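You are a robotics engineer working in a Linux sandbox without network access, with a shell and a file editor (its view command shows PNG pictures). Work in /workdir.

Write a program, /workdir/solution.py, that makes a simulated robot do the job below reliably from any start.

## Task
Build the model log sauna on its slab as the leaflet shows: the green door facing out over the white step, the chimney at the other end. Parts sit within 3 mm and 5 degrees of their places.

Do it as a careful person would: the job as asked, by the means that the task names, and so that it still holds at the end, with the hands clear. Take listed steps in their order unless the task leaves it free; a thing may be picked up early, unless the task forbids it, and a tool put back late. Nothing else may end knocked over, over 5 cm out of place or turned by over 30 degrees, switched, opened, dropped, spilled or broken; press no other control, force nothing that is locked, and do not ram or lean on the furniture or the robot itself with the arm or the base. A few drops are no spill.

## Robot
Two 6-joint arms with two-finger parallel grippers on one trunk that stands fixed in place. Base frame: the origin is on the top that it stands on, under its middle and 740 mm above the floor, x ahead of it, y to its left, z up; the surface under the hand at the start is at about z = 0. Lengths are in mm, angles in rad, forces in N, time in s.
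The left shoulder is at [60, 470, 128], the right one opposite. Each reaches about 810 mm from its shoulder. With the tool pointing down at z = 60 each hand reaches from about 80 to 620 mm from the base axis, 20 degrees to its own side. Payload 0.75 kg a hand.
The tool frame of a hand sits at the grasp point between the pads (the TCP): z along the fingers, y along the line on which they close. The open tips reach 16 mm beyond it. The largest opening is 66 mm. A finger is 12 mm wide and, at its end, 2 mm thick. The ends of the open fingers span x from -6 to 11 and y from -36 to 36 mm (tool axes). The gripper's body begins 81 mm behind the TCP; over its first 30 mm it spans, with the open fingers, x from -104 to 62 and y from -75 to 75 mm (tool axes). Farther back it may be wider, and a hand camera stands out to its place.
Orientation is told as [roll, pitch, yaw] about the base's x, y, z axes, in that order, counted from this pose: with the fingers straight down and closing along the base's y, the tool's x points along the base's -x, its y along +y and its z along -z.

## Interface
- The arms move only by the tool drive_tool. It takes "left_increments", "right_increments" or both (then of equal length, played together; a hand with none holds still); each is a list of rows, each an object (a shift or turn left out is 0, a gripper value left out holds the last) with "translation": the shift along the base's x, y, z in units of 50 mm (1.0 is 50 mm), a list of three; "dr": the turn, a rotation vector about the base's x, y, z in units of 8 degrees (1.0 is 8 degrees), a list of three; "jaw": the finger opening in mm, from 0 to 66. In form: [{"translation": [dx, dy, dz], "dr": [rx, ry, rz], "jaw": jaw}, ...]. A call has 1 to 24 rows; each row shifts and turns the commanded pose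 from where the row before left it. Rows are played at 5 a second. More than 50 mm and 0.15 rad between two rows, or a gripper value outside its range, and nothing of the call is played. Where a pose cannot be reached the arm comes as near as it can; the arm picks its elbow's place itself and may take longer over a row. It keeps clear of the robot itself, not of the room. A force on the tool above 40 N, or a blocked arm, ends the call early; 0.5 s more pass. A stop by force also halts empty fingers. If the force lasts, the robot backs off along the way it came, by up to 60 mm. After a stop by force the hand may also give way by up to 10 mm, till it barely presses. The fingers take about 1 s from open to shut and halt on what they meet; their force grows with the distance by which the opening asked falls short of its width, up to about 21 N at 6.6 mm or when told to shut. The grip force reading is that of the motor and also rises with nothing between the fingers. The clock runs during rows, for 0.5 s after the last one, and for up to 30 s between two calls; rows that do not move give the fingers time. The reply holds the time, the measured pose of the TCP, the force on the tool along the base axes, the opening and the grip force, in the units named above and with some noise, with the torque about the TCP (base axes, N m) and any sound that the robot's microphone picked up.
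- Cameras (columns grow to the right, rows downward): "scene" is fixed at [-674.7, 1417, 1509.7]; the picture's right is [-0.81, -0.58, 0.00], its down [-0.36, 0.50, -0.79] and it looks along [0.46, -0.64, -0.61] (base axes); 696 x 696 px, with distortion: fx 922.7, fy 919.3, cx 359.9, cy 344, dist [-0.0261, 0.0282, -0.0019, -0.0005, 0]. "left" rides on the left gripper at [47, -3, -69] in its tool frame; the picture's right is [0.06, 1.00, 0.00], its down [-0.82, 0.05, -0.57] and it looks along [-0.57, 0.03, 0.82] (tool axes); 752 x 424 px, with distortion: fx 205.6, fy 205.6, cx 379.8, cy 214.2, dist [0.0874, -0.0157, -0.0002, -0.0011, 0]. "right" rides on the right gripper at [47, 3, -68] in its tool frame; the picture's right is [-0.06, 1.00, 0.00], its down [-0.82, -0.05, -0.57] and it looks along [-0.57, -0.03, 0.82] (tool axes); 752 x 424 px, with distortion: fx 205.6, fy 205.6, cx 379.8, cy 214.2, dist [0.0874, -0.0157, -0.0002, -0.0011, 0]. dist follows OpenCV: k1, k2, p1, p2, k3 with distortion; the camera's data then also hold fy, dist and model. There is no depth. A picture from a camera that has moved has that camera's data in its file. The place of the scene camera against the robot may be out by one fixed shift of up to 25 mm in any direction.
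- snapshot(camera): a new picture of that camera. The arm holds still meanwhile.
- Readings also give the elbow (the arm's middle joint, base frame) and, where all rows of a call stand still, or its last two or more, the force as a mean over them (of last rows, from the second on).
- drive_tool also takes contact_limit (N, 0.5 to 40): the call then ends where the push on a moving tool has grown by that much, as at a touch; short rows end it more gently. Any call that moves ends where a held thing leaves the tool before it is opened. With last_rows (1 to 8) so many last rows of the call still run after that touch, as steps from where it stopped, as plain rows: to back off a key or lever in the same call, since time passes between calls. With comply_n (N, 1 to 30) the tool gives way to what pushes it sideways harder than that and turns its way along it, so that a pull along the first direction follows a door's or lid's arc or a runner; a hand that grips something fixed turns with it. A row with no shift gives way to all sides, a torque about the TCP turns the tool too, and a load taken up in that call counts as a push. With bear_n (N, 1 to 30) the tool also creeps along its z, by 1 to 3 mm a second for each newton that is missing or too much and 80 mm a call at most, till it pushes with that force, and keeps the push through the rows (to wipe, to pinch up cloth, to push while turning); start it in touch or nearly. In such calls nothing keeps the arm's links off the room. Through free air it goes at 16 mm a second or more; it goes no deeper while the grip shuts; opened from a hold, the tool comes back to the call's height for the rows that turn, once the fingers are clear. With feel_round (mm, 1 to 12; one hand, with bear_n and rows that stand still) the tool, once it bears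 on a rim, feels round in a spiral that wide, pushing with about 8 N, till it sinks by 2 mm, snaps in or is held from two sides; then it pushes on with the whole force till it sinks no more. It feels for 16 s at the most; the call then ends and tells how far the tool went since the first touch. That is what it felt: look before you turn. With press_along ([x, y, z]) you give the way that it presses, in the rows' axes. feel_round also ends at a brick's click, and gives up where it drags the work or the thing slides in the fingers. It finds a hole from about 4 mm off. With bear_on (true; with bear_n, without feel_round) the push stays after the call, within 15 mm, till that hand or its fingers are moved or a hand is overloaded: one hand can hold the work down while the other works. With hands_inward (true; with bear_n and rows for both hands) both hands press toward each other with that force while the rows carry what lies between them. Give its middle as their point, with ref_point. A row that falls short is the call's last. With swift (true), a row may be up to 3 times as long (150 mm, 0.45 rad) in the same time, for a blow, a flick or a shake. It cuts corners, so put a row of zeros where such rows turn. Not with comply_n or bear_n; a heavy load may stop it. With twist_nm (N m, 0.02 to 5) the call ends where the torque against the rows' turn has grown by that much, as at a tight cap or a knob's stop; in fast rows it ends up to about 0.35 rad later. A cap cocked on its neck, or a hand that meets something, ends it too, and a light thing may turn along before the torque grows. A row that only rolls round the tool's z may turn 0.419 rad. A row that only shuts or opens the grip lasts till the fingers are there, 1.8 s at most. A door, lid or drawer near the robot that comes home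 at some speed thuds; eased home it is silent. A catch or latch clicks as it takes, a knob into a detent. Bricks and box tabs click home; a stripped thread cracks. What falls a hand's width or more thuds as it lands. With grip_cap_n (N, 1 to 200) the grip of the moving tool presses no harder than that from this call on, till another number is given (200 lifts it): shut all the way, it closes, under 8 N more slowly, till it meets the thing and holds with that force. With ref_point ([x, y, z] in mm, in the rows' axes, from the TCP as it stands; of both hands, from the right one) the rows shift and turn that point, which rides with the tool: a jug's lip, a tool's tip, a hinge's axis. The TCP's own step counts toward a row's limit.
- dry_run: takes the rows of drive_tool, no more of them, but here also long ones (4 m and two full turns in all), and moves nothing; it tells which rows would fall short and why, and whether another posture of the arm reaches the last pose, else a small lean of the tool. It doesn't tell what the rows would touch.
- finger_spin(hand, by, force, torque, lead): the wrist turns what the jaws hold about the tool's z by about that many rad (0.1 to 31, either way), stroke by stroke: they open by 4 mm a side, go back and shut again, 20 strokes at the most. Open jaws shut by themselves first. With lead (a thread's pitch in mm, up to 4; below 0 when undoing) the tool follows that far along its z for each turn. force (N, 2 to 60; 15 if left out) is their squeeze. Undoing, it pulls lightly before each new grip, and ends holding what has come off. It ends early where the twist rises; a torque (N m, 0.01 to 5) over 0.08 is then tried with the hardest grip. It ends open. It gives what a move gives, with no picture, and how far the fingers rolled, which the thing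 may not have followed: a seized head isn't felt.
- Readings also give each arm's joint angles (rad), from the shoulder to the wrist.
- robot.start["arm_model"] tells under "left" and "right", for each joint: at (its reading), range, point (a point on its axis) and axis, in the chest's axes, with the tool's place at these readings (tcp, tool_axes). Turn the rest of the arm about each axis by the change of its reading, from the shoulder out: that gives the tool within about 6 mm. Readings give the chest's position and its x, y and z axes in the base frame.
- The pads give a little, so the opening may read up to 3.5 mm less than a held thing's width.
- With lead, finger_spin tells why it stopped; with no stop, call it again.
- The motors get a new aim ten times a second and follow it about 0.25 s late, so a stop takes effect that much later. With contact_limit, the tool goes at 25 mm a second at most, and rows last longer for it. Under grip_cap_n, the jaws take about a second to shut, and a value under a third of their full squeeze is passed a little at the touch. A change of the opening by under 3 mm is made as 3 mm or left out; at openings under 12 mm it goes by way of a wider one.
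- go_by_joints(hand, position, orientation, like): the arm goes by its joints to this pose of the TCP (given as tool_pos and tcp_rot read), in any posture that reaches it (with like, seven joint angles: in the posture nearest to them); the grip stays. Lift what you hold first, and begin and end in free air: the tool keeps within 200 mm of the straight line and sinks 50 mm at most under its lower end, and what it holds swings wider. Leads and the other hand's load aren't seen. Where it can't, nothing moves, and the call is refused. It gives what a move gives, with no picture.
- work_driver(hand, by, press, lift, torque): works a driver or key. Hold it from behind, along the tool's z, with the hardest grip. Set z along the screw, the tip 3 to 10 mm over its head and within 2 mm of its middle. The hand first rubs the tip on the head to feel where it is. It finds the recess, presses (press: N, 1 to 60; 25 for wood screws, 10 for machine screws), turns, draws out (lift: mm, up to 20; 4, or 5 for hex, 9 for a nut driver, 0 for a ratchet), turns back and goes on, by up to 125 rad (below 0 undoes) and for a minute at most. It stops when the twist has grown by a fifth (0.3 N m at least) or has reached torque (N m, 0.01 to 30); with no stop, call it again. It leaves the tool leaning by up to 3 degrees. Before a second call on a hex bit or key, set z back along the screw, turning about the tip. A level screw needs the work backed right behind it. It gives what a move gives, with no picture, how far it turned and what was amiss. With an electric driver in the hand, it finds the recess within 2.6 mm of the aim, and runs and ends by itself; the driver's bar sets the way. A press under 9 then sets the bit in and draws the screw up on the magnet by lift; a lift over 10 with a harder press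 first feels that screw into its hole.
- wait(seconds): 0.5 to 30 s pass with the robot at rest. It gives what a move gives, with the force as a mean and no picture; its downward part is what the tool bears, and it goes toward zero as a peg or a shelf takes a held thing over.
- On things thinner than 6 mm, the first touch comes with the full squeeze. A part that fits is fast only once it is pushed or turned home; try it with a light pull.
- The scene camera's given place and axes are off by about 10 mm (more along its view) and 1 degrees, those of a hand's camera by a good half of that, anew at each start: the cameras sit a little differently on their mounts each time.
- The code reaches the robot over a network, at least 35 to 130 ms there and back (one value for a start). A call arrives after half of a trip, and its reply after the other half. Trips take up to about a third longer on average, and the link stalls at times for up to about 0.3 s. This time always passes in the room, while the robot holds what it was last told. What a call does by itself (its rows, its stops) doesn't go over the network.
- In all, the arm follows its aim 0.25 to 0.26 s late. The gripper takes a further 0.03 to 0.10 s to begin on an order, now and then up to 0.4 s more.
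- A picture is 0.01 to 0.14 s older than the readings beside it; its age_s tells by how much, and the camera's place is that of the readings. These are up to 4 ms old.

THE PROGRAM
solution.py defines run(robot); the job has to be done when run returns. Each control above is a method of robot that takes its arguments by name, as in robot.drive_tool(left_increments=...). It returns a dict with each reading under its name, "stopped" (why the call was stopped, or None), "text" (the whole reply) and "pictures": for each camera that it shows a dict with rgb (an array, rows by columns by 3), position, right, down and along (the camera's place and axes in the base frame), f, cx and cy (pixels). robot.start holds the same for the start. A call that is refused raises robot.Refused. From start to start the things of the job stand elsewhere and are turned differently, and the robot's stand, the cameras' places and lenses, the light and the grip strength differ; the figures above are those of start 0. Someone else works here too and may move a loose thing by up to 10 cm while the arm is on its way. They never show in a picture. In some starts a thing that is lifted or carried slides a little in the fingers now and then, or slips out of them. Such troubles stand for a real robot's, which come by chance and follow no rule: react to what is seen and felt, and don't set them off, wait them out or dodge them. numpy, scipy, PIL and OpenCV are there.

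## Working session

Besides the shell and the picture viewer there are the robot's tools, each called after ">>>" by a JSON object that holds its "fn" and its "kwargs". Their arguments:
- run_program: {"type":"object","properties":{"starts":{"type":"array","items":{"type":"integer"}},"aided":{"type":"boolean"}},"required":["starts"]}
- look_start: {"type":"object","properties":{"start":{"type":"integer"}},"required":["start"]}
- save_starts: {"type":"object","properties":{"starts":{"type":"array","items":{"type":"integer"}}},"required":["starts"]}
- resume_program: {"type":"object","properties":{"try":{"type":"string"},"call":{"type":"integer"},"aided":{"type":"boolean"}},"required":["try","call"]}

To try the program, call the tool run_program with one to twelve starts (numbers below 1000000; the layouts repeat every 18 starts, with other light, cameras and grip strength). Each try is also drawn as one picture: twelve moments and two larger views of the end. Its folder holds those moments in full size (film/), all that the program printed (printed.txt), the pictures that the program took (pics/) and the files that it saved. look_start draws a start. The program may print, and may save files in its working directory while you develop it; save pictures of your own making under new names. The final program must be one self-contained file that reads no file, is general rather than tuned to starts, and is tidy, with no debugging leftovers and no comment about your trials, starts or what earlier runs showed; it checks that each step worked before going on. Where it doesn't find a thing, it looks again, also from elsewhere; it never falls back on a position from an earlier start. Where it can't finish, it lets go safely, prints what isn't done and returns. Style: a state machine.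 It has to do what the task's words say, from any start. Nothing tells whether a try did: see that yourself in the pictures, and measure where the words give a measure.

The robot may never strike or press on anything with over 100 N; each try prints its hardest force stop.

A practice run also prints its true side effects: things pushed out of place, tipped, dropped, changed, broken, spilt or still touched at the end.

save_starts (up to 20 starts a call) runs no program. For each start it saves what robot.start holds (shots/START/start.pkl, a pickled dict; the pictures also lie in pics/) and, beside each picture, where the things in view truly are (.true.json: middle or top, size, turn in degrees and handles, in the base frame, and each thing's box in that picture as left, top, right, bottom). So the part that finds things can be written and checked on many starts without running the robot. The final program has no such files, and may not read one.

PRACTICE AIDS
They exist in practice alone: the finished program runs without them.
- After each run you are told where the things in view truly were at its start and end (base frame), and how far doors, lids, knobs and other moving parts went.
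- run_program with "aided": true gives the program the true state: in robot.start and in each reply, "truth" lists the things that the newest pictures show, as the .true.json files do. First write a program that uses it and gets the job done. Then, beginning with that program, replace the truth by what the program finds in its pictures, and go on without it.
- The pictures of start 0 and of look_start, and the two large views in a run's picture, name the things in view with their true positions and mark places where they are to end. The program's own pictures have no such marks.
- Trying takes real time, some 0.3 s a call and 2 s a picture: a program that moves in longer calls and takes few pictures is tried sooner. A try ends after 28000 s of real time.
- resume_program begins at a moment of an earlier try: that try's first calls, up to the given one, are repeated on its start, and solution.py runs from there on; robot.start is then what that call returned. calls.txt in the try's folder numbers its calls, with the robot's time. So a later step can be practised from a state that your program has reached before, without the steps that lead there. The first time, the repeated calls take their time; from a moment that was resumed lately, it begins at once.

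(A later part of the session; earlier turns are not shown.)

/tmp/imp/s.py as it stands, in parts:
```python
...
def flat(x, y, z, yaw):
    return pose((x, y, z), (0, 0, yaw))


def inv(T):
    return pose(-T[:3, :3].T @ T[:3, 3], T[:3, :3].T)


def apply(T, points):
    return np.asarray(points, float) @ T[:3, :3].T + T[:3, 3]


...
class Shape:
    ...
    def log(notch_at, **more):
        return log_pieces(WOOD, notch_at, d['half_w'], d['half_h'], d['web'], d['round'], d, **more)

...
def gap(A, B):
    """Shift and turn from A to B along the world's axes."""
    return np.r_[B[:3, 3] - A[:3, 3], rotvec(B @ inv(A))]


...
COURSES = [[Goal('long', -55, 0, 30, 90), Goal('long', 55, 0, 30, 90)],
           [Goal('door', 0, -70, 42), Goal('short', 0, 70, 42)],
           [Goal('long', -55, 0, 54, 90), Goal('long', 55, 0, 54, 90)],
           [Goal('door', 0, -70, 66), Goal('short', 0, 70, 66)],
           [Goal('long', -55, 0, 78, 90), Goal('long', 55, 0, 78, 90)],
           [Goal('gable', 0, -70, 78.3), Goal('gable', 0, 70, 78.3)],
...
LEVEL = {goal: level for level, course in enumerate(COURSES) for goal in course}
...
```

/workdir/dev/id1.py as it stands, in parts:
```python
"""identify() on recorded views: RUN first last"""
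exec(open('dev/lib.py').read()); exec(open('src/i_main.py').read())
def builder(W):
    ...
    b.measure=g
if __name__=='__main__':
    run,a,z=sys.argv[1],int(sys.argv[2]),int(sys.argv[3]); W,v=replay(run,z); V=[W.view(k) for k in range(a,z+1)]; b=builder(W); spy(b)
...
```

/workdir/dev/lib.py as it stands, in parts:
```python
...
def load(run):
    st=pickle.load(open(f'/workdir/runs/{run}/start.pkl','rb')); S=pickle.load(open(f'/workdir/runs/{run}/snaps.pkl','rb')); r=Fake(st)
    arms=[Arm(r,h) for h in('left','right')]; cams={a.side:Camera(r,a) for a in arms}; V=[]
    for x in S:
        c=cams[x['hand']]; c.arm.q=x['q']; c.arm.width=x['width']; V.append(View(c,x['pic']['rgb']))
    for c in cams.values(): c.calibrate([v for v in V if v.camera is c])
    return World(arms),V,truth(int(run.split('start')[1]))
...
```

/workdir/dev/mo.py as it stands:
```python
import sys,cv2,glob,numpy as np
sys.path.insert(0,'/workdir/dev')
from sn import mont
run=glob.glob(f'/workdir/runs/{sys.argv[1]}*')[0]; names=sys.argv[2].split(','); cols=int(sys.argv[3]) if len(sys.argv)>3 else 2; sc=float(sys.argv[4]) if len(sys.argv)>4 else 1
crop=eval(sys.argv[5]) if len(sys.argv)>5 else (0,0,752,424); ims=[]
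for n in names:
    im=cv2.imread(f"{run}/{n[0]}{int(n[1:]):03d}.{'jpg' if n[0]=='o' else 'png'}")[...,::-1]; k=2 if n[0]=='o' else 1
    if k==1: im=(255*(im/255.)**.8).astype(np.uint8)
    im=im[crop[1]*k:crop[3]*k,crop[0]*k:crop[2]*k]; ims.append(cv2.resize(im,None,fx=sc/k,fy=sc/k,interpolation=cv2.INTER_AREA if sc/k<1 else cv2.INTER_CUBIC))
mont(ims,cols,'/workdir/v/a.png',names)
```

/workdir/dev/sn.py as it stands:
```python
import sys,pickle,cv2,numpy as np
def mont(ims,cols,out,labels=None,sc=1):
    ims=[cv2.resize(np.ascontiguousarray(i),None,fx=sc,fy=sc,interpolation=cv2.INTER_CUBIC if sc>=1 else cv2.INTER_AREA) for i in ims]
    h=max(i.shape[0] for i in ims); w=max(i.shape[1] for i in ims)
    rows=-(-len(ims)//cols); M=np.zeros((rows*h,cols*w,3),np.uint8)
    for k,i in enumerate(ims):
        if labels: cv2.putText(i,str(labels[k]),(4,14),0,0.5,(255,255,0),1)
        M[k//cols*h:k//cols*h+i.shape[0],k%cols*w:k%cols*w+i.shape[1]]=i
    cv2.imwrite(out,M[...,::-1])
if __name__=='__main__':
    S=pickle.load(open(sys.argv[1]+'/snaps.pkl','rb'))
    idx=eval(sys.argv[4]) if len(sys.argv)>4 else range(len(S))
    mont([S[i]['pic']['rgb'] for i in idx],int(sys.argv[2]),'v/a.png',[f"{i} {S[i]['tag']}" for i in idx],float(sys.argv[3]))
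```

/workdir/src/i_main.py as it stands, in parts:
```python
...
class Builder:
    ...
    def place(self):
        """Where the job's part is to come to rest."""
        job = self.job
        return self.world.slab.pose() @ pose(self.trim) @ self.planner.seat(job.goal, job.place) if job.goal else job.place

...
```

```bash
cd /workdir && grep -n "" runs/024_start238/log.txt | awk -F'[][ ]+' '$2>=553 && $2<=577' | cut -c1-190 | grep -v "settle" | head -40; python - <<'E'
import pickle
R=pickle.load(open('/workdir/runs/024_start238/rec.pkl','rb'))
print([(k,x['state'],x['call']) for k,x in enumerate(R) if 550<x['call']<600])
E
ls runs/024_start238/film; sed -n 570,578p runs/024_start238/calls.txt | cut -c1-400
```

```text
748:[ 553  947.2]   fit v113 sl:0.10/22 lo0:0.05/5 lo1:0.00/12 lo2:0.06/12 lo3:0.02/24 lo4:0.08/32 lo5:0.48/2 do6:0.07/12 do7:0.13/8 sh8:0.06/7 sh9:0.12/10 ga10:0.38/46 ga11:0.02/74 be12:0.1
749:[ 553  947.2]   fit v114 sl:0.20/22 lo0:0.00/14 lo1:0.05/2 lo2:0.01/17 lo3:0.03/54 lo4:0.17/16 lo5:0.04/5 do6:0.15/10 do7:0.32/10 sh8:0.13/5 sh9:0.02/7 ga10:0.07/55 ga11:0.14/50 be12:0.4
750:[ 553  947.2]   fit v112 sl:0.06/35 lo0:0.03/5 lo1:0.00/15 lo2:0.00/20 lo3:0.01/37 lo4:0.02/36 lo5:0.06/7 do6:0.07/2 do7:0.17/2 sh8:0.34/7 sh9:0.17/11 ga10:0.07/85 ga11:0.57/22 be12:0.34
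751:[ 553  947.2]   fit v113 sl:0.45/0 lo0:0.00/0 lo1:0.00/0 lo2:0.00/0 lo3:0.00/0 lo4:1.00/1 lo5:1.00/0 do6:0.00/0 do7:0.00/0 sh8:0.00/0 sh9:0.00/0 ga10:0.00/0 ga11:0.00/0 be12:0.00/0 ro13:
752:[ 553  947.2]   fit v114 sl:0.92/8 lo0:0.00/0 lo1:0.00/0 lo2:0.00/0 lo3:0.00/0 lo4:0.00/0 lo5:0.00/0 do6:0.00/0 do7:0.79/2 sh8:0.00/0 sh9:0.00/0 ga10:0.00/0 ga11:0.00/0 be12:0.00/0 ro13:
753:[ 553  947.2]   fit v112 sl:0.49/0 lo0:0.00/0 lo1:0.00/0 lo2:0.00/0 lo3:0.00/0 lo4:0.00/0 lo5:0.00/0 do6:0.00/0 do7:0.00/0 sh8:0.00/0 sh9:0.00/0 ga10:0.00/0 ga11:0.00/0 be12:0.00/0 ro13:
754:[ 553  947.2]   fit v113 sl:0.46/0 lo0:0.00/0 lo1:0.00/0 lo2:0.50/1 lo3:0.00/0 lo4:0.00/0 lo5:0.48/1 do6:0.00/0 do7:0.00/0 sh8:0.00/0 sh9:0.00/0 ga10:0.00/0 ga11:0.00/0 be12:0.00/0 ro13:
755:[ 553  947.2]   fit v114 sl:0.93/8 lo0:0.00/0 lo1:0.00/0 lo2:0.00/0 lo3:0.00/0 lo4:0.00/0 lo5:0.00/0 do6:0.00/0 do7:0.47/4 sh8:0.00/0 sh9:0.00/0 ga10:0.00/0 ga11:0.00/0 be12:0.00/0 ro13:
756:[ 553  947.2]   fit v112 sl:0.49/0 lo0:0.00/0 lo1:0.00/0 lo2:0.00/0 lo3:0.00/0 lo4:0.00/0 lo5:0.00/0 do6:0.00/0 do7:0.00/0 sh8:0.00/0 sh9:0.00/0 ga10:0.00/0 ga11:0.00/0 be12:0.00/0 ro13:
757:[ 553  947.2]   LOCATE ro13 2 True (array([351.6, -15.8,  90. ]), 'z axis', array([-0., -0., 10.]))
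758:[ 553  947.2]   seated True [ 0.4 -0.3  0.1  0.   0.1 -0.5]
759:[ 553  947.2]   fit v113 sl:0.44/0 lo0:0.00/0 lo1:0.00/0 lo2:0.00/0 lo3:0.00/0 lo4:1.00/0 lo5:0.66/1 do6:0.00/0 do7:0.00/0 sh8:0.00/0 sh9:0.00/0 ga10:0.00/0 ga11:0.00/0 be12:0.00/0 ro13:
760:[ 553  947.2]   fit v114 sl:0.92/8 lo0:0.00/0 lo1:0.00/0 lo2:0.00/0 lo3:0.00/0 lo4:0.00/0 lo5:0.00/0 do6:0.00/0 do7:1.00/2 sh8:0.00/0 sh9:0.00/0 ga10:0.00/0 ga11:0.00/0 be12:0.00/0 ro13:
761:[ 553  947.2]   fit v112 sl:0.49/0 lo0:0.00/0 lo1:0.00/0 lo2:0.00/0 lo3:0.00/0 lo4:0.00/0 lo5:0.00/0 do6:0.00/0 do7:0.00/0 sh8:0.00/0 sh9:0.00/0 ga10:0.00/0 ga11:0.00/0 be12:0.00/0 ro13:
762:[ 553  947.2] CHOOSE
763:[ 553  947.2] JOB ch14 left cost 2.0 lean 30 at [ 0.  0. 25.] from [490.1 135.2   0.8] to goal [  0.   58.  144.2]
764:[ 553  947.2] APPROACH
765:[ 554  964.5]   go right [ 230. -470.  250.] [ 2.1 -0.4  0.9  1.3 -0.2  0.2]
766:[ 555  970.4]   go left [487.3 141.2  71.2] [ 0.9  3.2 10.2  1.7  0.6  0.5]
767:[ 557  971.5]   fit v115 sl:0.89/150 lo2:0.96/57 lo4:0.70/4 lo5:0.95/30 sh8:0.85/16 sh9:0.56/16 ga10:0.04/4 view [ 0.2  0.  -0.2  0.1  0.   0. ]
768:[ 557  971.5]   fit v115 sl:0.92/150 lo2:0.94/56 lo4:0.38/4 lo5:0.93/30 sh8:0.87/16 sh9:0.55/15 ch14:1.00/55 view [ 0.3  0.  -0.3  0.   0.   0. ]
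769:[ 557  971.5] GRIP
770:[ 558  974.4]   glide [-1.8  2.5 -3.2  0.8 -0.   0. ]
772:[ 559  975.5]   glide [ 0.1  0.8 -0.3 -0.  -0.1  0.6]
774:[ 560  976.7]   jaws 0 19.0
775:[ 560  976.7] LIFT
776:[ 561  978.1]   glide [-0.4 -0.5 -2.4  0.1  0.2 -0.1]
777:[ 563  979.1]   fit v116 sl:0.90/148 lo2:0.98/65 lo4:0.66/4 lo5:0.93/30 sh8:0.86/18 sh9:0.89/19 ga10:0.35/6 view [ 0.1 -0.  -0.1  0.   0.   0.1]
778:[ 563  979.1]   fit v116 sl:0.90/148 lo2:0.98/63 lo4:0.66/4 lo5:0.94/30 sh8:0.83/18 sh9:0.86/19 ga10:0.38/6 ch14:1.00/71 view [ 0.1 -0.  -0.1  0.   0.1  0.1]
779:[ 563  979.1]   load True in hand [-1.3 -0.   0.5  0.2 -0.3 -0.2] to seat  w 19.0
780:[ 563  979.1] CARRY
781:[ 564  984.3]   go left [401.6  -7.9 213.8] [ 4.   1.3 10.2  1.8  0.1  1.1]
782:[ 564  984.3] ALIGN
783:[ 566  985.4]   fit v117 sl:0.49/0 lo0:0.00/0 lo1:0.00/0 lo2:0.00/0 lo3:0.00/0 lo4:0.00/0 lo5:0.00/0 do6:0.00/0 do7:0.00/0 sh8:0.00/0 sh9:0.00/0 ga10:0.00/0 ga11:0.00/0 be12:0.00/0 ro13:
784:[ 566  985.4]   fit v117 sl:0.49/0 lo0:0.00/0 lo1:0.00/0 lo2:0.00/0 lo3:0.00/0 lo4:0.00/0 lo5:0.00/0 do6:0.00/0 do7:0.00/0 sh8:0.00/0 sh9:0.00/0 ga10:0.00/0 ga11:0.00/0 be12:0.00/0 ro13:
785:[ 566  985.4]   load True in hand [-1.2 -0.   0.5  0.3 -0.2 -0.3] to seat [-2.6  4.  49.1 -0.1  2.   1.1] w 19.0
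786:[ 567  988.5]   glide [-1.5  1.5 -6.4  0.7  0.1  0.1]
788:[ 572  991.8]   fit v118 sl:0.43/0 lo0:0.00/0 lo1:0.00/0 lo2:0.00/0 lo3:0.00/0 lo4:0.00/0 lo5:0.00/0 do6:0.00/0 do7:0.00/0 sh8:0.00/0 sh9:0.00/0 ga10:0.00/0 ga11:0.00/0 be12:0.00/0 ro13:
789:[ 572  991.8]   fit v118 sl:0.43/0 lo0:0.00/0 lo1:0.00/0 lo2:0.00/0 lo3:0.00/0 lo4:0.00/0 lo5:0.00/0 do6:0.00/0 do7:0.00/0 sh8:0.00/0 sh9:0.00/0 ga10:0.00/0 ga11:0.00/0 be12:0.00/0 ro13:
790:[ 572  991.8]   load True in hand [-1.3 -0.   0.7  0.3 -0.  -0.3] to seat [-0.3 -0.1 17.   1.3 -0.4 -0.2] w 19.0
[(114, 'verify', 553), (115, 'approach', 557), (116, 'lift', 563), (117, 'align', 566), (118, 'align', 572), (119, 'verify', 578), (120, 'verify', 582), (121, 'verify', 585), (122, 'search', 588), (123, 'search', 591), (124, 'search', 594), (125, 'search', 597)]
00_0s.png
01_40s.png
02_81s.png
03_122s.png
04_218s.png
05_319s.png
06_521s.png
07_726s.png
08_946s.png
09_1109s.png
10_1301s.png
11_1480s.png
570 990.8 s drive_tool
571 991.8 s wait
572 991.9 s snapshot
573 995.7 s drive_tool
574 996.5 s drive_tool
575 1002.2 s drive_tool
576 1003.6 s drive_tool
577 1004.6 s wait
578 1004.7 s snapshot
```

```bash
cd /workdir && for s in 220 222 232 233 234 235 236 237 238 240 241; do echo "== $s"; awk '/JOB ch14.*goal/{f=1} f' runs/024_start$s/log.txt | grep "JOB\|jaws\|lower\|seated\|load.*seat \[" | cut -c1-150 | tail -12; done
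```

```text
== 220
[ 541 1010.9] JOB ch14 left cost 2.0 lean 30 at [ 0.  0. 25.] from [490.4 134.    0.2] to goal [ -0.   58.  144.2]
[ 551 1040.4]   jaws 0 19.0
[ 557 1048.7]   load True in hand [-1.7 -0.1 -0.  -0.2  0.1  0.1] to seat [-5.2  2.8 48.3  0.4  2.4  0.6] w 19.0
[ 561 1053.4]   load True in hand [-1.7 -0.2  0.2 -0.3  0.3  0.1] to seat [-0.5 -0.3 16.9  0.7 -0.   0.3] w 19.0
[ 562 1057.0]   lower 16.9 [-0.7 -0.6  0.9 -0.5  0.8  0.3]
[ 563 1058.2]   jaws 38 38.1
[ 566 1060.6]   seated True [ 0.2  0.2 -0.3  0.3 -0.   0. ]
== 222
[ 461  770.9] JOB ch14 left cost 1.1 lean -15 at [ 0.  0. 25.] from [404.5 112.1  -0.2] to goal [  0.   58.  144.2]
[ 471  807.5]   jaws 0 19.0
[ 477  816.4]   load True in hand [-0.3  0.   2.7  0.3  0.2  0.1] to seat [ 2.3  2.7 41.  -2.3  2.5 -0.5] w 19.0
[ 482  822.2]   load True in hand [-0.4  0.   2.7  0.2  0.2  0.1] to seat [ 0.2  0.1 14.1  1.6 -1.4 -0. ] w 19.0
[ 483  825.9]   lower 14.1 [ 0.6 -0.4 -0.   0.6  0.1 -0.1]
[ 484  827.1]   jaws 38 37.7
[ 487  829.5]   seated True [-1.3  0.8  1.2 -0.1  1.4  0.3]
== 232
[ 471  807.4] JOB ch14 left cost 2.2 lean 30 at [ 0.  0. 25.] from [411.6 110.9   0.2] to goal [  0.   58.  144.2]
[ 480  837.9]   jaws 0 19.1
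[ 486  845.9]   load True in hand [ 0.8 -0.3  0.1 -0.2  0.4 -0.1] to seat [ 1.  -0.6 50.1  1.8 -0.3  0. ] w 19.0
[ 490  851.0]   load True in hand [ 0.9 -0.3  0.1 -0.2  0.6 -0.1] to seat [-0.2  0.9 14.8 -0.6 -0.9  0.1] w 19.0
[ 491  854.6]   lower 14.8 [0.  0.6 1.1 0.2 0.  0.3]
[ 492  855.4]   lower 1.1 [-0.3  0.1 -0.9  0.4  0.2  0.2]
[ 493  856.8]   jaws 38 38.0
[ 496  859.4]   seated True [-0.3  0.2 -0.1  0.  -0.1  0. ]
== 233
[ 470  831.0] JOB ch14 left cost 0.9 lean 7 at [ 0.  0. 25.] from [438.1  89.9   0.6] to goal [ -0.   58.  144.2]
[ 477  857.7]   jaws 0 18.9
[ 483  866.6]   load True in hand [-0.2 -0.1  3.3 -0.3  0.9 -0.1] to seat [ 4.4 -1.2 41.3  0.9 -0.3  0.5] w 18.9
[ 488  872.4]   load True in hand [-1.2 -0.1  3.5 -0.1 -0.8 -0.1] to seat [-2.5 -0.1 15.5 -0.7  1.5 -0. ] w 18.9
[ 492  877.6]   load True in hand [-2.3 -0.1  3.9 -0.3 -2.3 -0.2] to seat [-1.6  0.6 16.7 -0.9  2.1 -0.1] w 18.9
[ 499  885.2]   load True in hand [-0.4 -0.1  3.3 -0.3  0.6 -0.2] to seat [ 3.7  0.5 16.1 -0.5 -3.4  0.2] w 18.9
[ 502  893.3]   lower 15.0 [ 0.   0.2  0.1 -0.3  0.2  0.4]
[ 503  894.7]   jaws 38 37.8
[ 506  897.3]   seated True [-0.   0.4 -0.2  0.   0.2 -0.1]
== 234
[ 582  993.3]   jaws 0 19.0
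[ 588  999.9]   load True in hand [-0.3  0.   1.6  0.1  0.6 -0.1] to seat [-5.5  1.7 40.5  2.2  2.5 -0.8] w 19.0
[ 591 1002.4]   load True in hand [-0.2  0.   1.6  0.2  0.9 -0.3] to seat [-0.1  1.1 11.1 -0.5 -0.2  0.7] w 19.0
[ 592 1003.8]   lower 11.1 [-2.5  2.9  0.4 -0.   0.7  0.6]
[ 593 1004.9]   jaws 38 37.7
[ 596 1007.4] JOB ch14 left cost 1.7 lean 22 at [ 0.  0. 25.] from [457.7 243.   -0.2] to goal [  0.   58.  144.2]
[ 607 1027.0]   jaws 0 19.0
[ 613 1034.6]   load True in hand [-1.2 -0.1  0.5 -0.1  0.4 -0. ] to seat [-1.3  3.3 46.9  1.9 -0.2  0.1] w 19.0
[ 617 1039.1]   load True in hand [-1.4 -0.1  0.7 -0.   0.3 -0. ] to seat [-0.2 -0.  16.5 -0.7 -0.3 -0.1] w 19.0
[ 618 1042.7]   lower 16.5 [ 0.2 -1.2  1.   0.2  0.7 -0.1]
[ 619 1044.0]   jaws 38 37.7
[ 622 1046.4]   seated True [ 0.3 -0.3 -0.1  0.3  0.1 -0. ]
== 235
[ 488  862.3]   lower 14.3 [-0.5  0.6  1.6 -0.2 -1.   0. ]
[ 489  863.2]   lower 1.6 [-0.6  0.4 -0.7 -0.2 -0.9 -0.1]
[ 490  869.0]   jaws 38 23.2
[ 525  981.5] JOB ro13 left cost 2.6 lean 7 at [ 0.  0. 62.] from [315.   32.5  74.9] to goal [ 0.   8.  89.6]
[ 535 1031.9]   jaws 0 11.4
[ 545 1060.0]   load True in hand [-1.3  1.1 -0.9  0.9 -0.   0.7] to seat [-5.7 -2.4 42.7 -1.8 -1.1  1.1] w 11.4
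[ 550 1069.3]   load True in hand [-1.3  1.3 -1.1  1.  -0.1  0.7] to seat [ 0.1  0.5 13.   0.4 -0.3  0.1] w 11.4
[ 551 1075.5]   lower 13.0 [ 0.9  0.3  1.3 -0.3  0.5 -0.1]
[ 552 1076.3]   lower 1.3 [ 1.3  0.1  0.5 -0.3  0.5 -0.1]
[ 553 1077.6]   jaws 30 29.3
[ 562 1097.5]   seated True [ 2.   0.6  0.1  0.1 -0.2 -0.7]
[ 691 1440.0]   seated True [ 0.5 -0.3 -0.2 -0.1  0.  -0. ]
== 236
[ 536 1007.0] JOB ch14 left cost 3.7 lean 38 at [ 0.  0. 25.] from [504.8  57.9   0. ] to goal [ -0.   58.  144.2]
[ 543 1037.7]   jaws 0 18.7
[ 549 1046.9]   load True in hand [ 0.1  0.   0.1  0.1  0.3 -0. ] to seat [ 3.4  0.1 38.9  2.5  0.3  0.4] w 18.7
[ 554 1052.8]   load True in hand [ 0.1  0.   0.2  0.1  0.4 -0. ] to seat [-0.  -0.1 15.8 -0.5 -1.1 -0.1] w 18.7
[ 555 1056.5]   lower 15.8 [ 0.8 -1.  -0.5  0.5 -0.4 -0.2]
[ 556 1062.3]   jaws 38 23.0
[ 559 1064.9]   seated True [-0.6  0.2 -0.1  0.1  0.8  0.3]
== 237
[ 548  959.5] JOB ch14 left cost 3.0 lean -45 at [ 0.  0. 25.] from [500.7  85.1   0.4] to goal [  0.   58.  144.2]
[ 555  989.1]   jaws 0 19.0
[ 561  999.0]   load True in hand [-0.2 -0.1  0.5  0.1  1.4 -0. ] to seat [ 1.9  3.8 36.8 -2.   0.9 -0.4] w 19.0
[ 566 1005.0]   load True in hand [-0.3 -0.1  0.6  0.2  1.5  0. ] to seat [ 0.1 -0.1 14.6  0.6 -0.8  0.1] w 19.0
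[ 567 1008.6]   lower 14.6 [ 0.9 -0.5  2.5 -0.1 -0.1  0. ]
[ 568 1009.4]   lower 2.5 [ 0.8 -0.5  1.1 -0.2  0.   0. ]
[ 569 1010.6]   jaws 38 38.0
[ 572 1013.3]   seated True [ 0.4 -0.3 -0.4  0.  -0.  -0.3]
== 238
[ 553  947.2] JOB ch14 left cost 2.0 lean 30 at [ 0.  0. 25.] from [490.1 135.2   0.8] to goal [  0.   58.  144.2]
[ 560  976.7]   jaws 0 19.0
[ 566  985.4]   load True in hand [-1.2 -0.   0.5  0.3 -0.2 -0.3] to seat [-2.6  4.  49.1 -0.1  2.   1.1] w 19.0
[ 572  991.8]   load True in hand [-1.3 -0.   0.7  0.3 -0.  -0.3] to seat [-0.3 -0.1 17.   1.3 -0.4 -0.2] w 19.0
[ 573  995.7]   lower 17.0 [-0.   0.2  2.8  0.4  0.5 -0.2]
[ 574  996.5]   lower 2.8 [-0.   0.7  0.1  0.4  0.5 -0. ]
[ 575 1002.2]   jaws 38 23.0
== 240
[ 535  914.4] JOB ch14 left cost 1.0 lean -15 at [ 0.  0. 25.] from [405.4 113.4  -0.3] to goal [  0.   58.  144.2]
[ 545  950.1]   jaws 0 19.0
[ 551  958.6]   load True in hand [ 0.1 -0.   3.4 -0.   0.9  0. ] to seat [ 3.3  0.7 40.1  2.8  2.1 -0.3] w 19.0
[ 555  963.8]   load True in hand [-0.3 -0.1  3.7  0.1  0.7  0.1] to seat [ 0.8  0.4 15.9 -0.9 -1.6  0.1] w 19.0
[ 558  968.3]   load True in hand [-0.4 -0.1  3.8  0.2  0.5  0.2] to seat [-0.4  0.9 14.2 -0.9 -1.5  0.3] w 19.0
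[ 559  972.4]   lower 14.2 [-1.   1.   0.1  0.5 -0.5  0.1]
[ 560  973.6]   jaws 38 37.8
[ 563  976.1]   seated True [ 0.3  0.1 -0.3  0.1 -0.5 -0.2]
== 241
[ 649 1111.9] JOB ch14 left cost 2.1 lean 30 at [ 0.  0. 25.] from [465.9 141.6   0.9] to goal [  0.   58.  144.2]
[ 657 1137.2]   jaws 0 18.8
[ 663 1145.8]   load True in hand [-0.2 -0.2  0.1 -0.1  0.5 -0.1] to seat [ 3.4  3.4 35.7  3.   0.2  0.1] w 18.8
[ 669 1151.8]   load True in hand [-0.2 -0.2  0.1 -0.1  0.8 -0.2] to seat [ 0.5  0.6 17.4 -0.3 -1.2  0. ] w 18.8
[ 670 1155.4]   lower 17.4 [ 0.1 -0.8  8.8  0.  -0.4 -0.3]
[ 671 1156.2]   lower 3 [ 0.3 -1.2  8.7  0.  -0.3 -0.3]
[ 674 1158.0]   load True in hand [-0.1 -0.1  0.2 -0.1  1.1 -0.2] to seat [ 1.2 -1.5 19.5  0.2 -0.7 -0.8] w 18.8
[ 677 1161.5]   load True in hand [-0.1 -0.1  0.2 -0.   1.3 -0.2] to seat [ 0.3  0.3 14.1  0.8  0.3  0.2] w 18.8
[ 678 1165.0]   lower 14.1 [ 0.2 -0.2  8.8  1.1  0.8  0.5]
[ 679 1165.8]   lower 3 [ 0.4 -0.6  4.2  1.4  1.5  0.4]
[ 680 1167.4]   jaws 38 38.0
[ 683 1169.8]   seated True [-0.6  0.1 -0.   0.2 -0.  -0.1]
```

```bash
cd /workdir && python dev/mo.py 024_start238 v118,v119,v120,v121,v122,v125 2 1.05 | tail -1; cp v/a.png v/b.png; python - <<'E'
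import pickle
for s,a,z in((235,480,505),(236,550,562)):
    R=pickle.load(open(f'/workdir/runs/024_start{s}/rec.pkl','rb'))
    print([(k,x['state'],x['call'],x['width']) for k,x in enumerate(R) if a<x['call']<z])
E
grep -l "jaws [0-9]* " runs/02[34]*/log.txt | while read f; do awk -v f=$f '/ jaws [1-9]/{w=$(NF-1); g=$NF; if (w-g>3) print f, $0}' $f; done
```

```text
[(100, 'align', 487, 19.0), (101, 'verify', 493, 23.2), (102, 'verify', 497, 66.1), (103, 'verify', 500, 66.1), (104, 'search', 503, 66.1)]
[(117, 'align', 554, 18.7), (118, 'verify', 559, 37.8)]
runs/023_start227/log.txt [ 497  864.1]   jaws 38 23.1
runs/023_start229/log.txt [ 594 1003.0]   jaws 38 23.0
runs/024_start235/log.txt [ 490  869.0]   jaws 38 23.2
runs/024_start236/log.txt [ 556 1062.3]   jaws 38 23.0
runs/024_start238/log.txt [ 575 1002.2]   jaws 38 23.0
```

View /workdir/v/b.png

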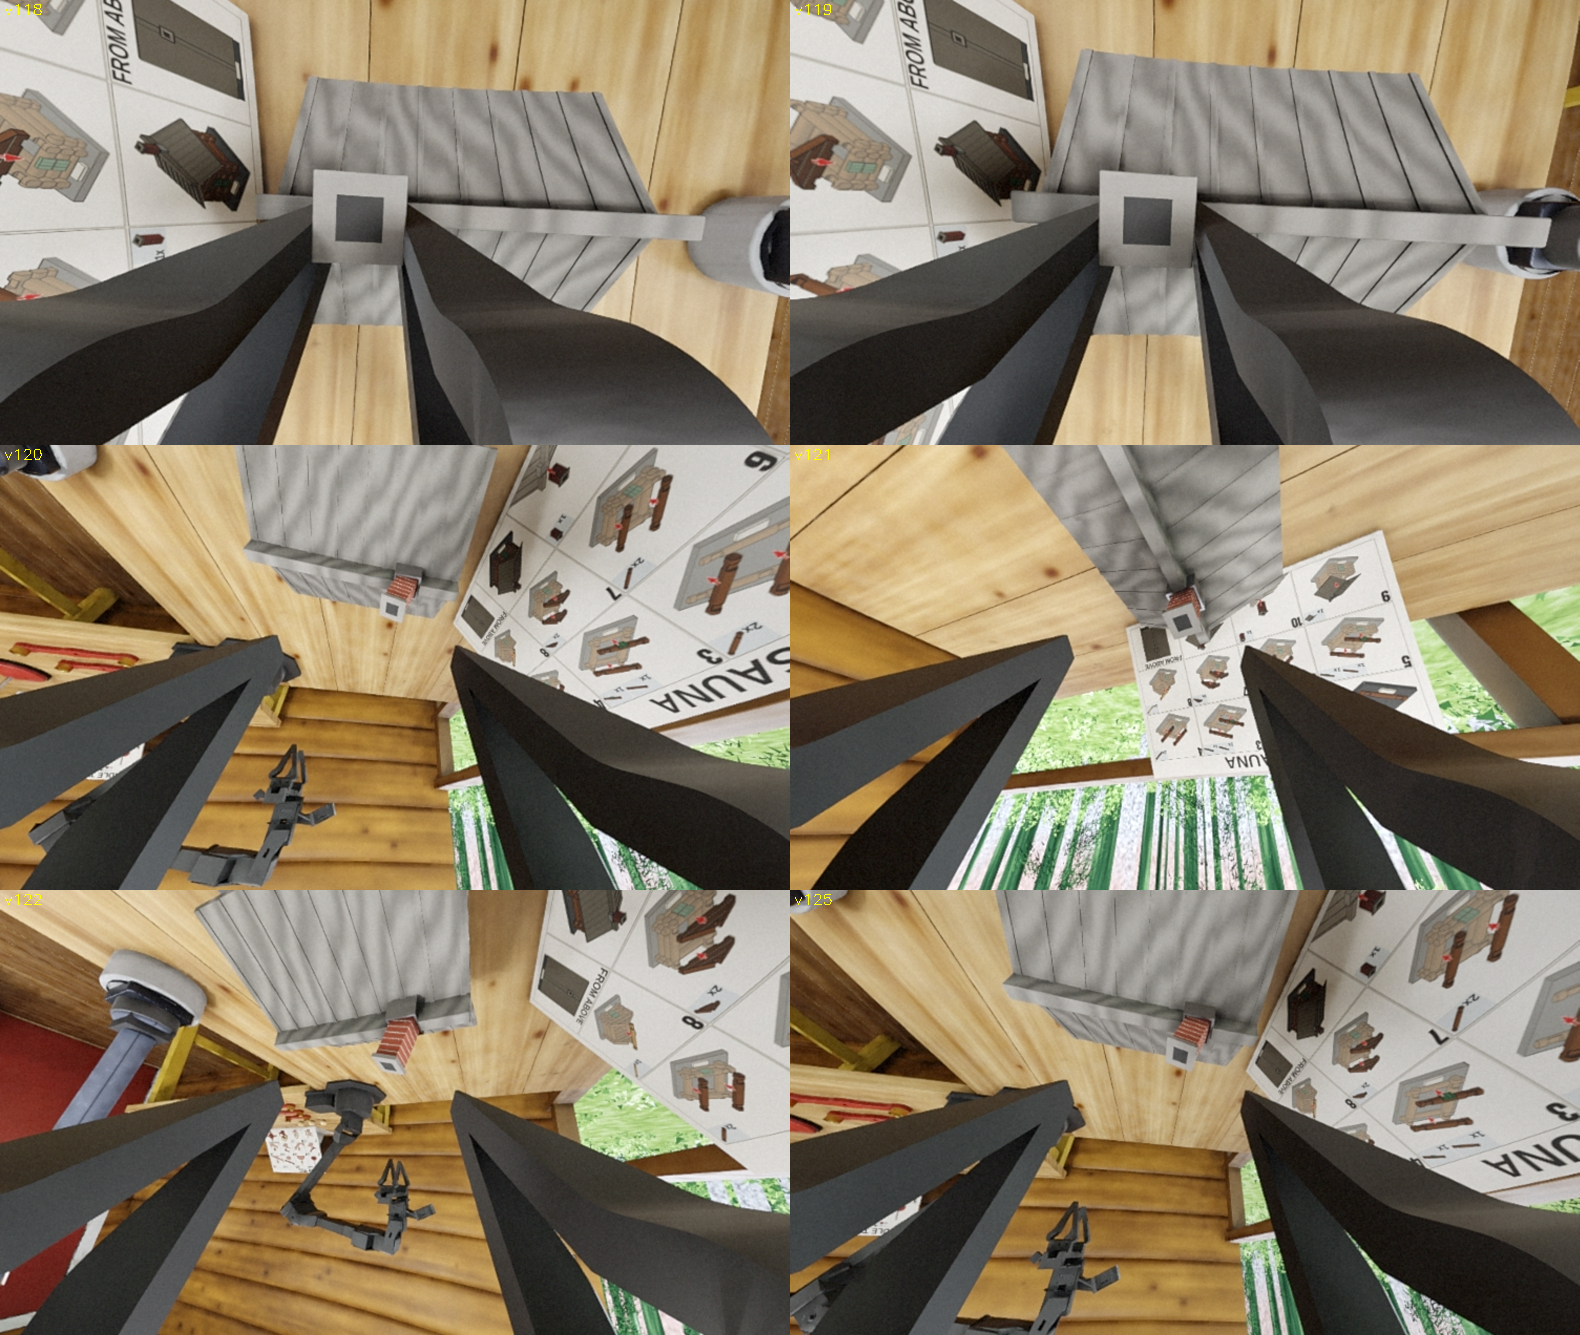

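```bash
cd /workdir && sed -n '60,139p' src/b_shapes.py; head -c 700 shots/4/pics/000_scene.true.json
```

```text
                hit = (enter > 0) & (enter < np.where(slope >= 0, reach, np.inf).min(1)) & (enter < depth[near])
                face = entries[hit].argmax(1)
                depth[near[hit]], material[near[hit]], normal[near[hit]] = enter[hit], made_of[face], planes[face, :3]
        return depth, material, normal


def box(xs, ys, zs):
    return list(itertools.product(xs, ys, zs))


def log_pieces(material, notch_at, half_w, half_h, web, radius, d, floor=-np.inf):
    """A log along x about its own middle, notched from above and below near both ends."""
    arc = np.radians([0, 30, 60, 90])
    section = [(sy * (half_w - radius + radius * np.cos(a)), max(sz * (half_h - radius + radius * np.sin(a)), floor))
               for sy in (-1, 1) for sz in (-1, 1) for a in arc]
    lip = half_h - d['chamfer']

    def end(x, inward):
        return ([(x, y, np.clip(z, -lip, lip)) for y, z in section]
                + [(x + inward * d['chamfer'], y, z) for y, z in section])

    inner, outer = notch_at - d['notch'], notch_at + d['notch']
    pieces = [(material, end(-inner, 1) + end(inner, -1))]
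    for s in (-1, 1):
        pieces.append((material, end(s * outer, s) + [(s * (notch_at + 25), y, z) for y, z in section]))
        pieces.append((PALE_NOTCH if material == PALE else material, box((s * inner, s * outer), (-half_w, half_w), (max(-web, floor), web))))
    return pieces


def kit(d):
    """The shapes by name. Logs have their origin on their axis, all else under its middle."""
    def log(notch_at, **more):
        return log_pieces(WOOD, notch_at, d['half_w'], d['half_h'], d['web'], d['round'], d, **more)

    def prism(outline, half):
        return [(x, y, z) for x, z in outline for y in (-half, half)]

    slab = [(SLATE, box((-d['slab_x'], d['slab_x']), (-d['slab_y'], d['slab_y']), (0, d['slab_t']))),
            (WHITE, box((-d['step_x'], d['step_x']), (d['step_y0'], d['step_y1']), (d['slab_t'], d['slab_t'] + d['step_h'])))]
    for s in (-1, 1):
        slab += [(m, np.array(p) + (0, d['house_y'] + s * d['long'], 18)) for m, p in log(d['short'], floor=-1)]
    door = [(GREEN, box((-d['door_x'], d['door_x']), (d['door_y0'], d['door_y1']), (-d['door_z'], d['door_z'])))]
    foot, inner, outer = d['half_h'] - d['web'], d['short'] - d['notch'], d['short'] + d['notch']
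    gable = [prism([(-inner, 0), (inner, 0), (inner, foot), (-inner, foot)], 10),
             prism([(-d['g_slot'], foot), (d['g_slot'], foot), (d['g_slot'], d['g_floor']), (-d['g_slot'], d['g_floor'])], 10)]
    roof = [(SHINGLE, box((-d['r_board'], d['r_board']), ys, (d['r_x'] * d['r_slope'], d['r_top'])))
            for ys in ((-d['r_board_y'], d['s_y'] - d['r_gap']), (d['s_y'] + d['r_gap'], d['r_board_y']))]
    for s in (-1, 1):
        gable.append(prism([(s * outer, 0), (s * 80, 0), (s * 80, foot), (s * outer, foot)], 10))
        gable.append(prism([(s * d['g_slot'], foot), (s * 80, foot), (s * 80, d['g_eave']), (s * d['g_slot'], d['g_top'])], 10))
        peak, tilt = (d['r_x'] - d['r_t'] * d['r_slope']) * d['r_slope'], d['r_t'] * d['r_slope']
        roof.append((SHINGLE, prism([(0, peak), (0, peak + d['r_t'] + tilt * d['r_slope']), (s * d['r_x'], d['r_t']), (s * (d['r_x'] - tilt), 0)], d['r_y'])))
    socket = (-d['s_out'], d['s_out']), (d['s_y'] - d['s_out'], d['s_y'] + d['s_out'])
    roof += [(SHINGLE, box(*socket, (48, d['s_top'] - 0.1))), (STONE, box(*socket, (d['s_top'] - 0.1, d['s_top'])))]
    body, cap, flue = [(-d[k], d[k]) for k in ('c_body', 'c_cap', 'c_flue')]
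    chimney = [(BRICK, box(body, body, (0, d['c_h'] - d['c_cap_t']))), (SHINGLE, box(cap, cap, (d['c_h'] - d['c_cap_t'], d['c_h']))),
               (SOOT, box(flue, flue, (d['c_h'], d['c_h'] + 0.1)))]
    top = (d['l_lean'], d['l_top'])
    leaflet = [(WHITE, prism([(0, 0), (2, 0), top, (top[0] + 2, top[1])], d['l_half'])),
               (WHITE, box((1, 190), (-d['l_half'], d['l_half']), (0, 2)))]
    return dict(slab=slab, long=log(d['long']), short=log(d['short']), door=log(d['short']) + door,
                gable=[(WOOD, p) for p in gable], roof=roof, chimney=chimney, leaflet=leaflet,
                beam=log_pieces(PALE, d['long'], d['b_w'], d['b_h'], d['b_web'], d['b_round'], dict(notch=d['b_notch'], chamfer=d['b_chamfer'])))


KIT = dict(long=6, door=2, short=2, gable=2, beam=1, roof=1, chimney=1)
LOGS = ('long', 'short', 'door', 'beam')
MARKS = dict(slab=WHITE, door=GREEN, roof=STONE, chimney=SOOT)      # what tells front from back, or top from bottom
SHAPES = {name: Shape(pieces) for name, pieces in kit(DIM).items()}


def finger(s):
    """All of a finger that can block the hand camera's view, in the tool's frame with the jaws shut."""
    tip = [(x, s * y, 15.7) for x in (-2, 8) for y in (0, 1.5)]
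    return Shape([(FINGER, tip + [(-26, s * 6, -50), (-26, s * 31, -50), (22, s * 31, -50), (22, s * 6, -50)]),
                  (FINGER, box((-40, 30), (s * 5.5, s * 120), (-47, -100)))])


FINGERS = [finger(-1), finger(1)]
FINGER_RIM = np.array([(-14.41, 3.35, -20), (-1.93, 0, 15.73), (8.04, 0, 15.73), (8.04, 1.38, 15.73), (15.26, 16.69, -20)])
{"time_s": 0.0, "things": [{"name": "slate slab", "centre": [346.0, -15.0, 15.0], "size": [180.0, 230.0, 30.0], "yaw": -89.0, "tilt": 0, "foot_top_z": [0.0, 30.0], "box": [326, 260, 482, 409]}, {"name": "long log", "centre": [356.0, 128.0, 12.0], "size": [190.0, 20.0, 23.0], "yaw": -164.0, "tilt": 0, "foot_top_z": [0.0, 23.0], "box": [272, 348, 383, 411]}, {"name": "long log", "centre": [330.0, -146.0, 12.0], "size": [190.0, 20.0, 23.0], "yaw": 2.0, "tilt": 0, "foot_top_z": [0.0, 23.0], "box": [406, 255, 501, 329]}, {"name": "door log", "centre": [237.0, 399.0, 12.0], "size": [160.0, 23.0, 23.0], "yaw": -26.0, "tilt": 0, "foot_top_z": [0.0, 23.0], "box": [225, 491, 269, 600]}, {"name": "shor
```

```bash
cd /workdir && cat > dev/t024.txt <<'E'
220 346 -16 -89 L 353 40 30 L 355 -70 30 D 283 -15 66 L 353 41 54 L 355 -69 78 D 283 -16 42 L 355 -69 54 G 285 -15 106 R 354 -13 124 C 404 -13 167
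222 267 -1 -1 L 322 7 30 L 213 9 30 D 267 -64 66 S 269 78 66 L 213 8 78 L 213 9 54 D 267 -63 42 S 269 78 42 L 323 7 54 L 323 7 78 G 270 78 106 G 268 -63 106 R 269 6 124 C 270 56 167
232 220 -51 -107 L 244 0 30 L 212 -105 30 D 161 -31 66 S 296 -73 66 L 245 0 54 L 212 -105 54 D 160 -32 42 S 295 -73 42 L 212 -105 78 G 295 -73 106 R 228 -53 124 C 275 -67 167
233 250 15 83 L 248 70 30 L 235 -39 30 D 312 6 66 S 172 23 66 L 248 69 78 L 235 -39 54 D 312 7 42 S 172 24 42 L 249 70 54 L 235 -40 78 G 171 22 106 G 311 6 106 R 242 14 124 C 192 20 167
234 308 8 -90 L 317 63 30 L 316 -47 30 D 246 9 42 S 388 9 66 L 318 64 54 L 317 -46 54 D 247 10 66 S 387 9 42 L 318 -46 78 G 388 9 106 G 249 9 106 R 318 9 124 C 369 9 167
235 266 -2 -109 L 292 47 30 L 256 -57 30 D 206 19 66 S 340 -28 42 L 292 46 54 L 255 -57 54 D 207 18 42 S 339 -29 66 L 292 46 78 L 255 -58 78 G 207 17 106 G 339 -30 106 R 274 -6 124 C 320 -24 167
236 315 -8 -81 L 315 48 30 L 332 -61 30 D 253 -17 66 S 393 5 66 L 315 48 54 L 332 -60 54 D 253 -18 42 S 392 5 42 L 333 -60 78 G 255 -17 106 R 325 -6 124 C 375 2 167
237 308 -29.5 -88 L 313 25 30 L 318 -85 30 D 245 -32 66 S 386 -26 66 L 313 26 54 L 318 -84 54 D 245 -33 42 S 386 -27 42 L 319 -84 78 G 246 -32 106 R 315 -29 124 C 365 -27 167
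238 346 -16 -89 L 354 40 30 L 355 -70 30 D 284 -16 66 S 425 -14 66 L 354 40 54 L 355 -70 78 D 284 -16 42 S 425 -14 42 L 354 40 78 L 355 -70 54 G 425 -15 106 G 284 -15 106 B 354 -15 126
240 267 -0.5 -1 L 212 8 30 L 213 10 78 D 267 -63 66 S 269 79 66 L 213 9 54 L 323 8 78 D 267 -63 42 S 269 78 42 L 322 7 30 L 323 8 54 G 268 79 106 G 267 -61 106 R 267 9 124 C 268 59 167
241 345 -4.6 -85.6 L 350 50 30 L 358 -60 30 D 283 -10 66 L 351 50 54 L 358 -60 54 D 283 -11 42 S 424 0 42 L 359 -61 78 G 285 -11 106 R 356 -6 124 C 406 -3 167
E
cat > dev/off.py <<'E'
exec(open('dev/lib.py').read())
def true_offsets(f):
    out={}
    for l in open(f):
        w=l.split(); S=flat(float(w[1]),float(w[2]),0,np.radians(float(w[3]))); o={}
        for k in range(4,len(w),4):
            p=apply(inv(S),np.array(w[k+1:k+4],float)); z={106:78.3,124:89.6,167:144.2}.get(int(w[k+3]),int(w[k+3]))
            g=min(LEVEL,key=lambda g:np.linalg.norm(g.place[:3,3]-(p[0],p[1],z))); o[g]=(p-g.place[:3,3])[:2]
        out[int(w[0])]=o
    return out
if __name__=='__main__':
  goals=list(LEVEL)
  for s,o in true_offsets(f'dev/t{sys.argv[1]}.txt').items():
    R=pickle.load(open(f'runs/{sys.argv[1]}_start{s}/rec.pkl','rb')); e={goals[g]:gap(goals[g].place,l)[:2] for p,l,g in R[-1]['world']['bodies'] if g is not None}
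    jobs=[l.split() for l in open(f'runs/{sys.argv[1]}_start{s}/log.txt') if 'JOB' in l and 'to goal' in l]
    for nm,d in(('true',o),('mine',e)):
        print(s,nm,' | '.join('%4.1f %4.1f'%tuple(np.mean([d[g] for g in c if g in d],0)) if any(g in d for g in c) else '         ' for c in COURSES))
    print('        ',' '.join(j[j.index('JOB')+1][:2]+j[j.index('JOB')+2][0].upper() for j in jobs))
E
python dev/off.py 024
```

```text
220 true -0.9  0.0 | -1.1 -1.0 | -1.9  0.0 | -2.1 -1.0 | -1.9  0.1 | -2.1  1.0 |           | -2.9  0.1 | -2.0  0.0
220 mine -0.3 -0.3 | -0.3 -0.4 | -0.7 -0.4 | -1.0 -0.0 | -0.8  0.2 | -1.1  0.3 | -1.2  0.4 | -2.0  0.1 |          
         loR loR loL doL shR loR loL loL doL doL shR loR loL gaR gaL beL roR roR chL
222 true  0.3  1.0 |  0.9  0.5 |  0.8  1.0 |  0.9  0.0 |  0.9  0.5 |  1.9  0.5 |           |  1.9 -1.0 |  2.0 -1.0
222 mine -0.0  0.3 |  0.5  0.2 |  0.7  0.4 |  0.8  0.7 |  0.6  0.6 |  0.4  0.8 |  1.1  0.1 |  1.0  2.0 |          
         loR loL doL shR loR loL shR doL loL loR gaR gaL beL roR chL
232 true -0.9  0.1 | -0.8 -0.4 | -1.1  0.6 | -1.5  0.4 | -1.0  0.1 | -0.9  0.2 |           | -0.4  0.2 | -0.8 -0.7
232 mine -0.1  0.1 | -0.3 -0.1 | -0.7  0.4 | -0.4  0.3 | -0.4  0.4 | -0.6  0.0 | -0.4 -0.4 | -0.8 -0.2 |          
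         loR loL shR doL loR loL doL shR loR loL gaR gaL beL roR chL
233 true -0.5  0.5 | -0.5  0.0 | -0.5  0.0 | -1.5 -0.1 | -1.5  0.4 | -2.1  0.8 |           | -2.0 -0.2 | -2.1  0.2
233 mine  0.1  0.2 | -0.0  0.1 |  0.1  0.0 | -0.2 -0.2 | -0.2 -0.0 | -0.5  0.2 | -0.5 -0.2 | -1.2 -0.5 |          
         loL loR shR doL loR loL shR doL loL loR gaL gaR beL roR chL
234 true  0.0  0.5 | -1.0  0.5 | -1.0  1.5 | -1.5  1.5 | -1.0  2.0 | -1.0  2.5 |           | -1.0  2.0 | -1.0  3.0
234 mine  0.2  0.1 | -0.1  0.2 | -0.1  0.3 | -0.3  0.4 | -0.8  1.1 | -1.0  1.3 | -0.3  1.1 | -0.9  1.6 |          
         loL loR doL shR loR loL doL shR loL loR gaR gaL beL roR chL chL
235 true  0.2  0.5 |  0.4  0.1 |  0.9  0.2 |  0.7 -0.9 |  1.3  0.4 |  2.0  0.1 |           |  1.2  0.9 |  3.2  0.2
235 mine -0.3 -0.3 | -0.6 -0.2 | -0.8 -0.2 | -0.7 -0.4 | -1.2 -0.7 | -1.4 -0.7 | -1.7 -0.9 |  0.7 -0.1 |          
         loL loR doL shR loL loR shR doL loL loR gaL gaR beL roR chL roL
236 true -0.2  0.6 | -0.3 -0.4 | -0.6  0.7 | -0.7  0.2 | -0.8  1.6 | -0.5  1.3 |           | -0.4  2.2 | -0.5  2.8
236 mine -0.1  0.3 | -0.2  0.4 | -0.5  0.0 | -0.5 -0.1 | -0.5  0.4 | -1.3  0.4 | -0.9  0.6 | -1.1  0.1 |          
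         loR loL loL doL shR loR loL doL shR loR loL gaR gaL beL roR chL
237 true  0.8 -0.5 |  0.8 -0.5 | -0.2 -0.5 | -0.2 -0.5 | -0.1  1.1 |  0.3 -0.0 |           | -0.3 -1.0 | -0.5 -0.9
237 mine  0.0  0.0 | -0.2  0.1 | -0.0  0.0 |  0.1 -0.1 | -0.4  0.2 | -0.6  0.4 | -0.7  0.9 |  0.2  0.3 |          
         loR loL shR doL loR loL shR doR loR loR loL gaR gaL beL roR chL
238 true -0.9  0.5 | -0.9  0.5 | -0.9  0.5 | -0.9  0.5 | -0.9  0.5 | -0.9  0.5 | -0.9  0.0 |           |          
238 mine -0.3  0.2 | -0.1  0.2 | -0.4  0.2 | -0.6  0.0 | -0.7  0.3 | -0.4  0.1 | -0.6  0.3 | -0.1 -0.0 |          
         loR loL doL shR shR loR loL doL doL shR loR loL gaR gaL beL roR chL
240 true -0.1 -0.0 |  0.9  0.0 |  0.8  1.0 |  0.9  0.5 |  0.8  1.5 |  0.3  1.5 |           | -0.2  1.5 | -0.0  1.5
240 mine  0.3 -0.2 |  0.2 -0.4 |  0.2  0.0 |  0.6  0.5 |  0.5  0.4 |  0.2  0.7 |  0.6  1.2 |  0.2  2.1 |          
         loR loL loL doL shR loL loR shR doL loR loR gaR gaL beL roR chL
241 true  1.1  0.9 |  1.5  0.4 |  1.1  1.4 |  0.6 -0.2 |  2.3  1.6 |  1.8  1.7 |           |  2.2  2.9 |  3.1  2.9
241 mine -0.2  0.0 | -0.2  0.0 |  0.1  0.1 |  0.3  0.1 |  0.4  0.7 |  0.1  0.1 | -0.0  0.3 |  0.1 -0.4 |          
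         loR loL doL shR loR loL loL loL doL doL shR loR loL gaR gaL beL roR chL
```

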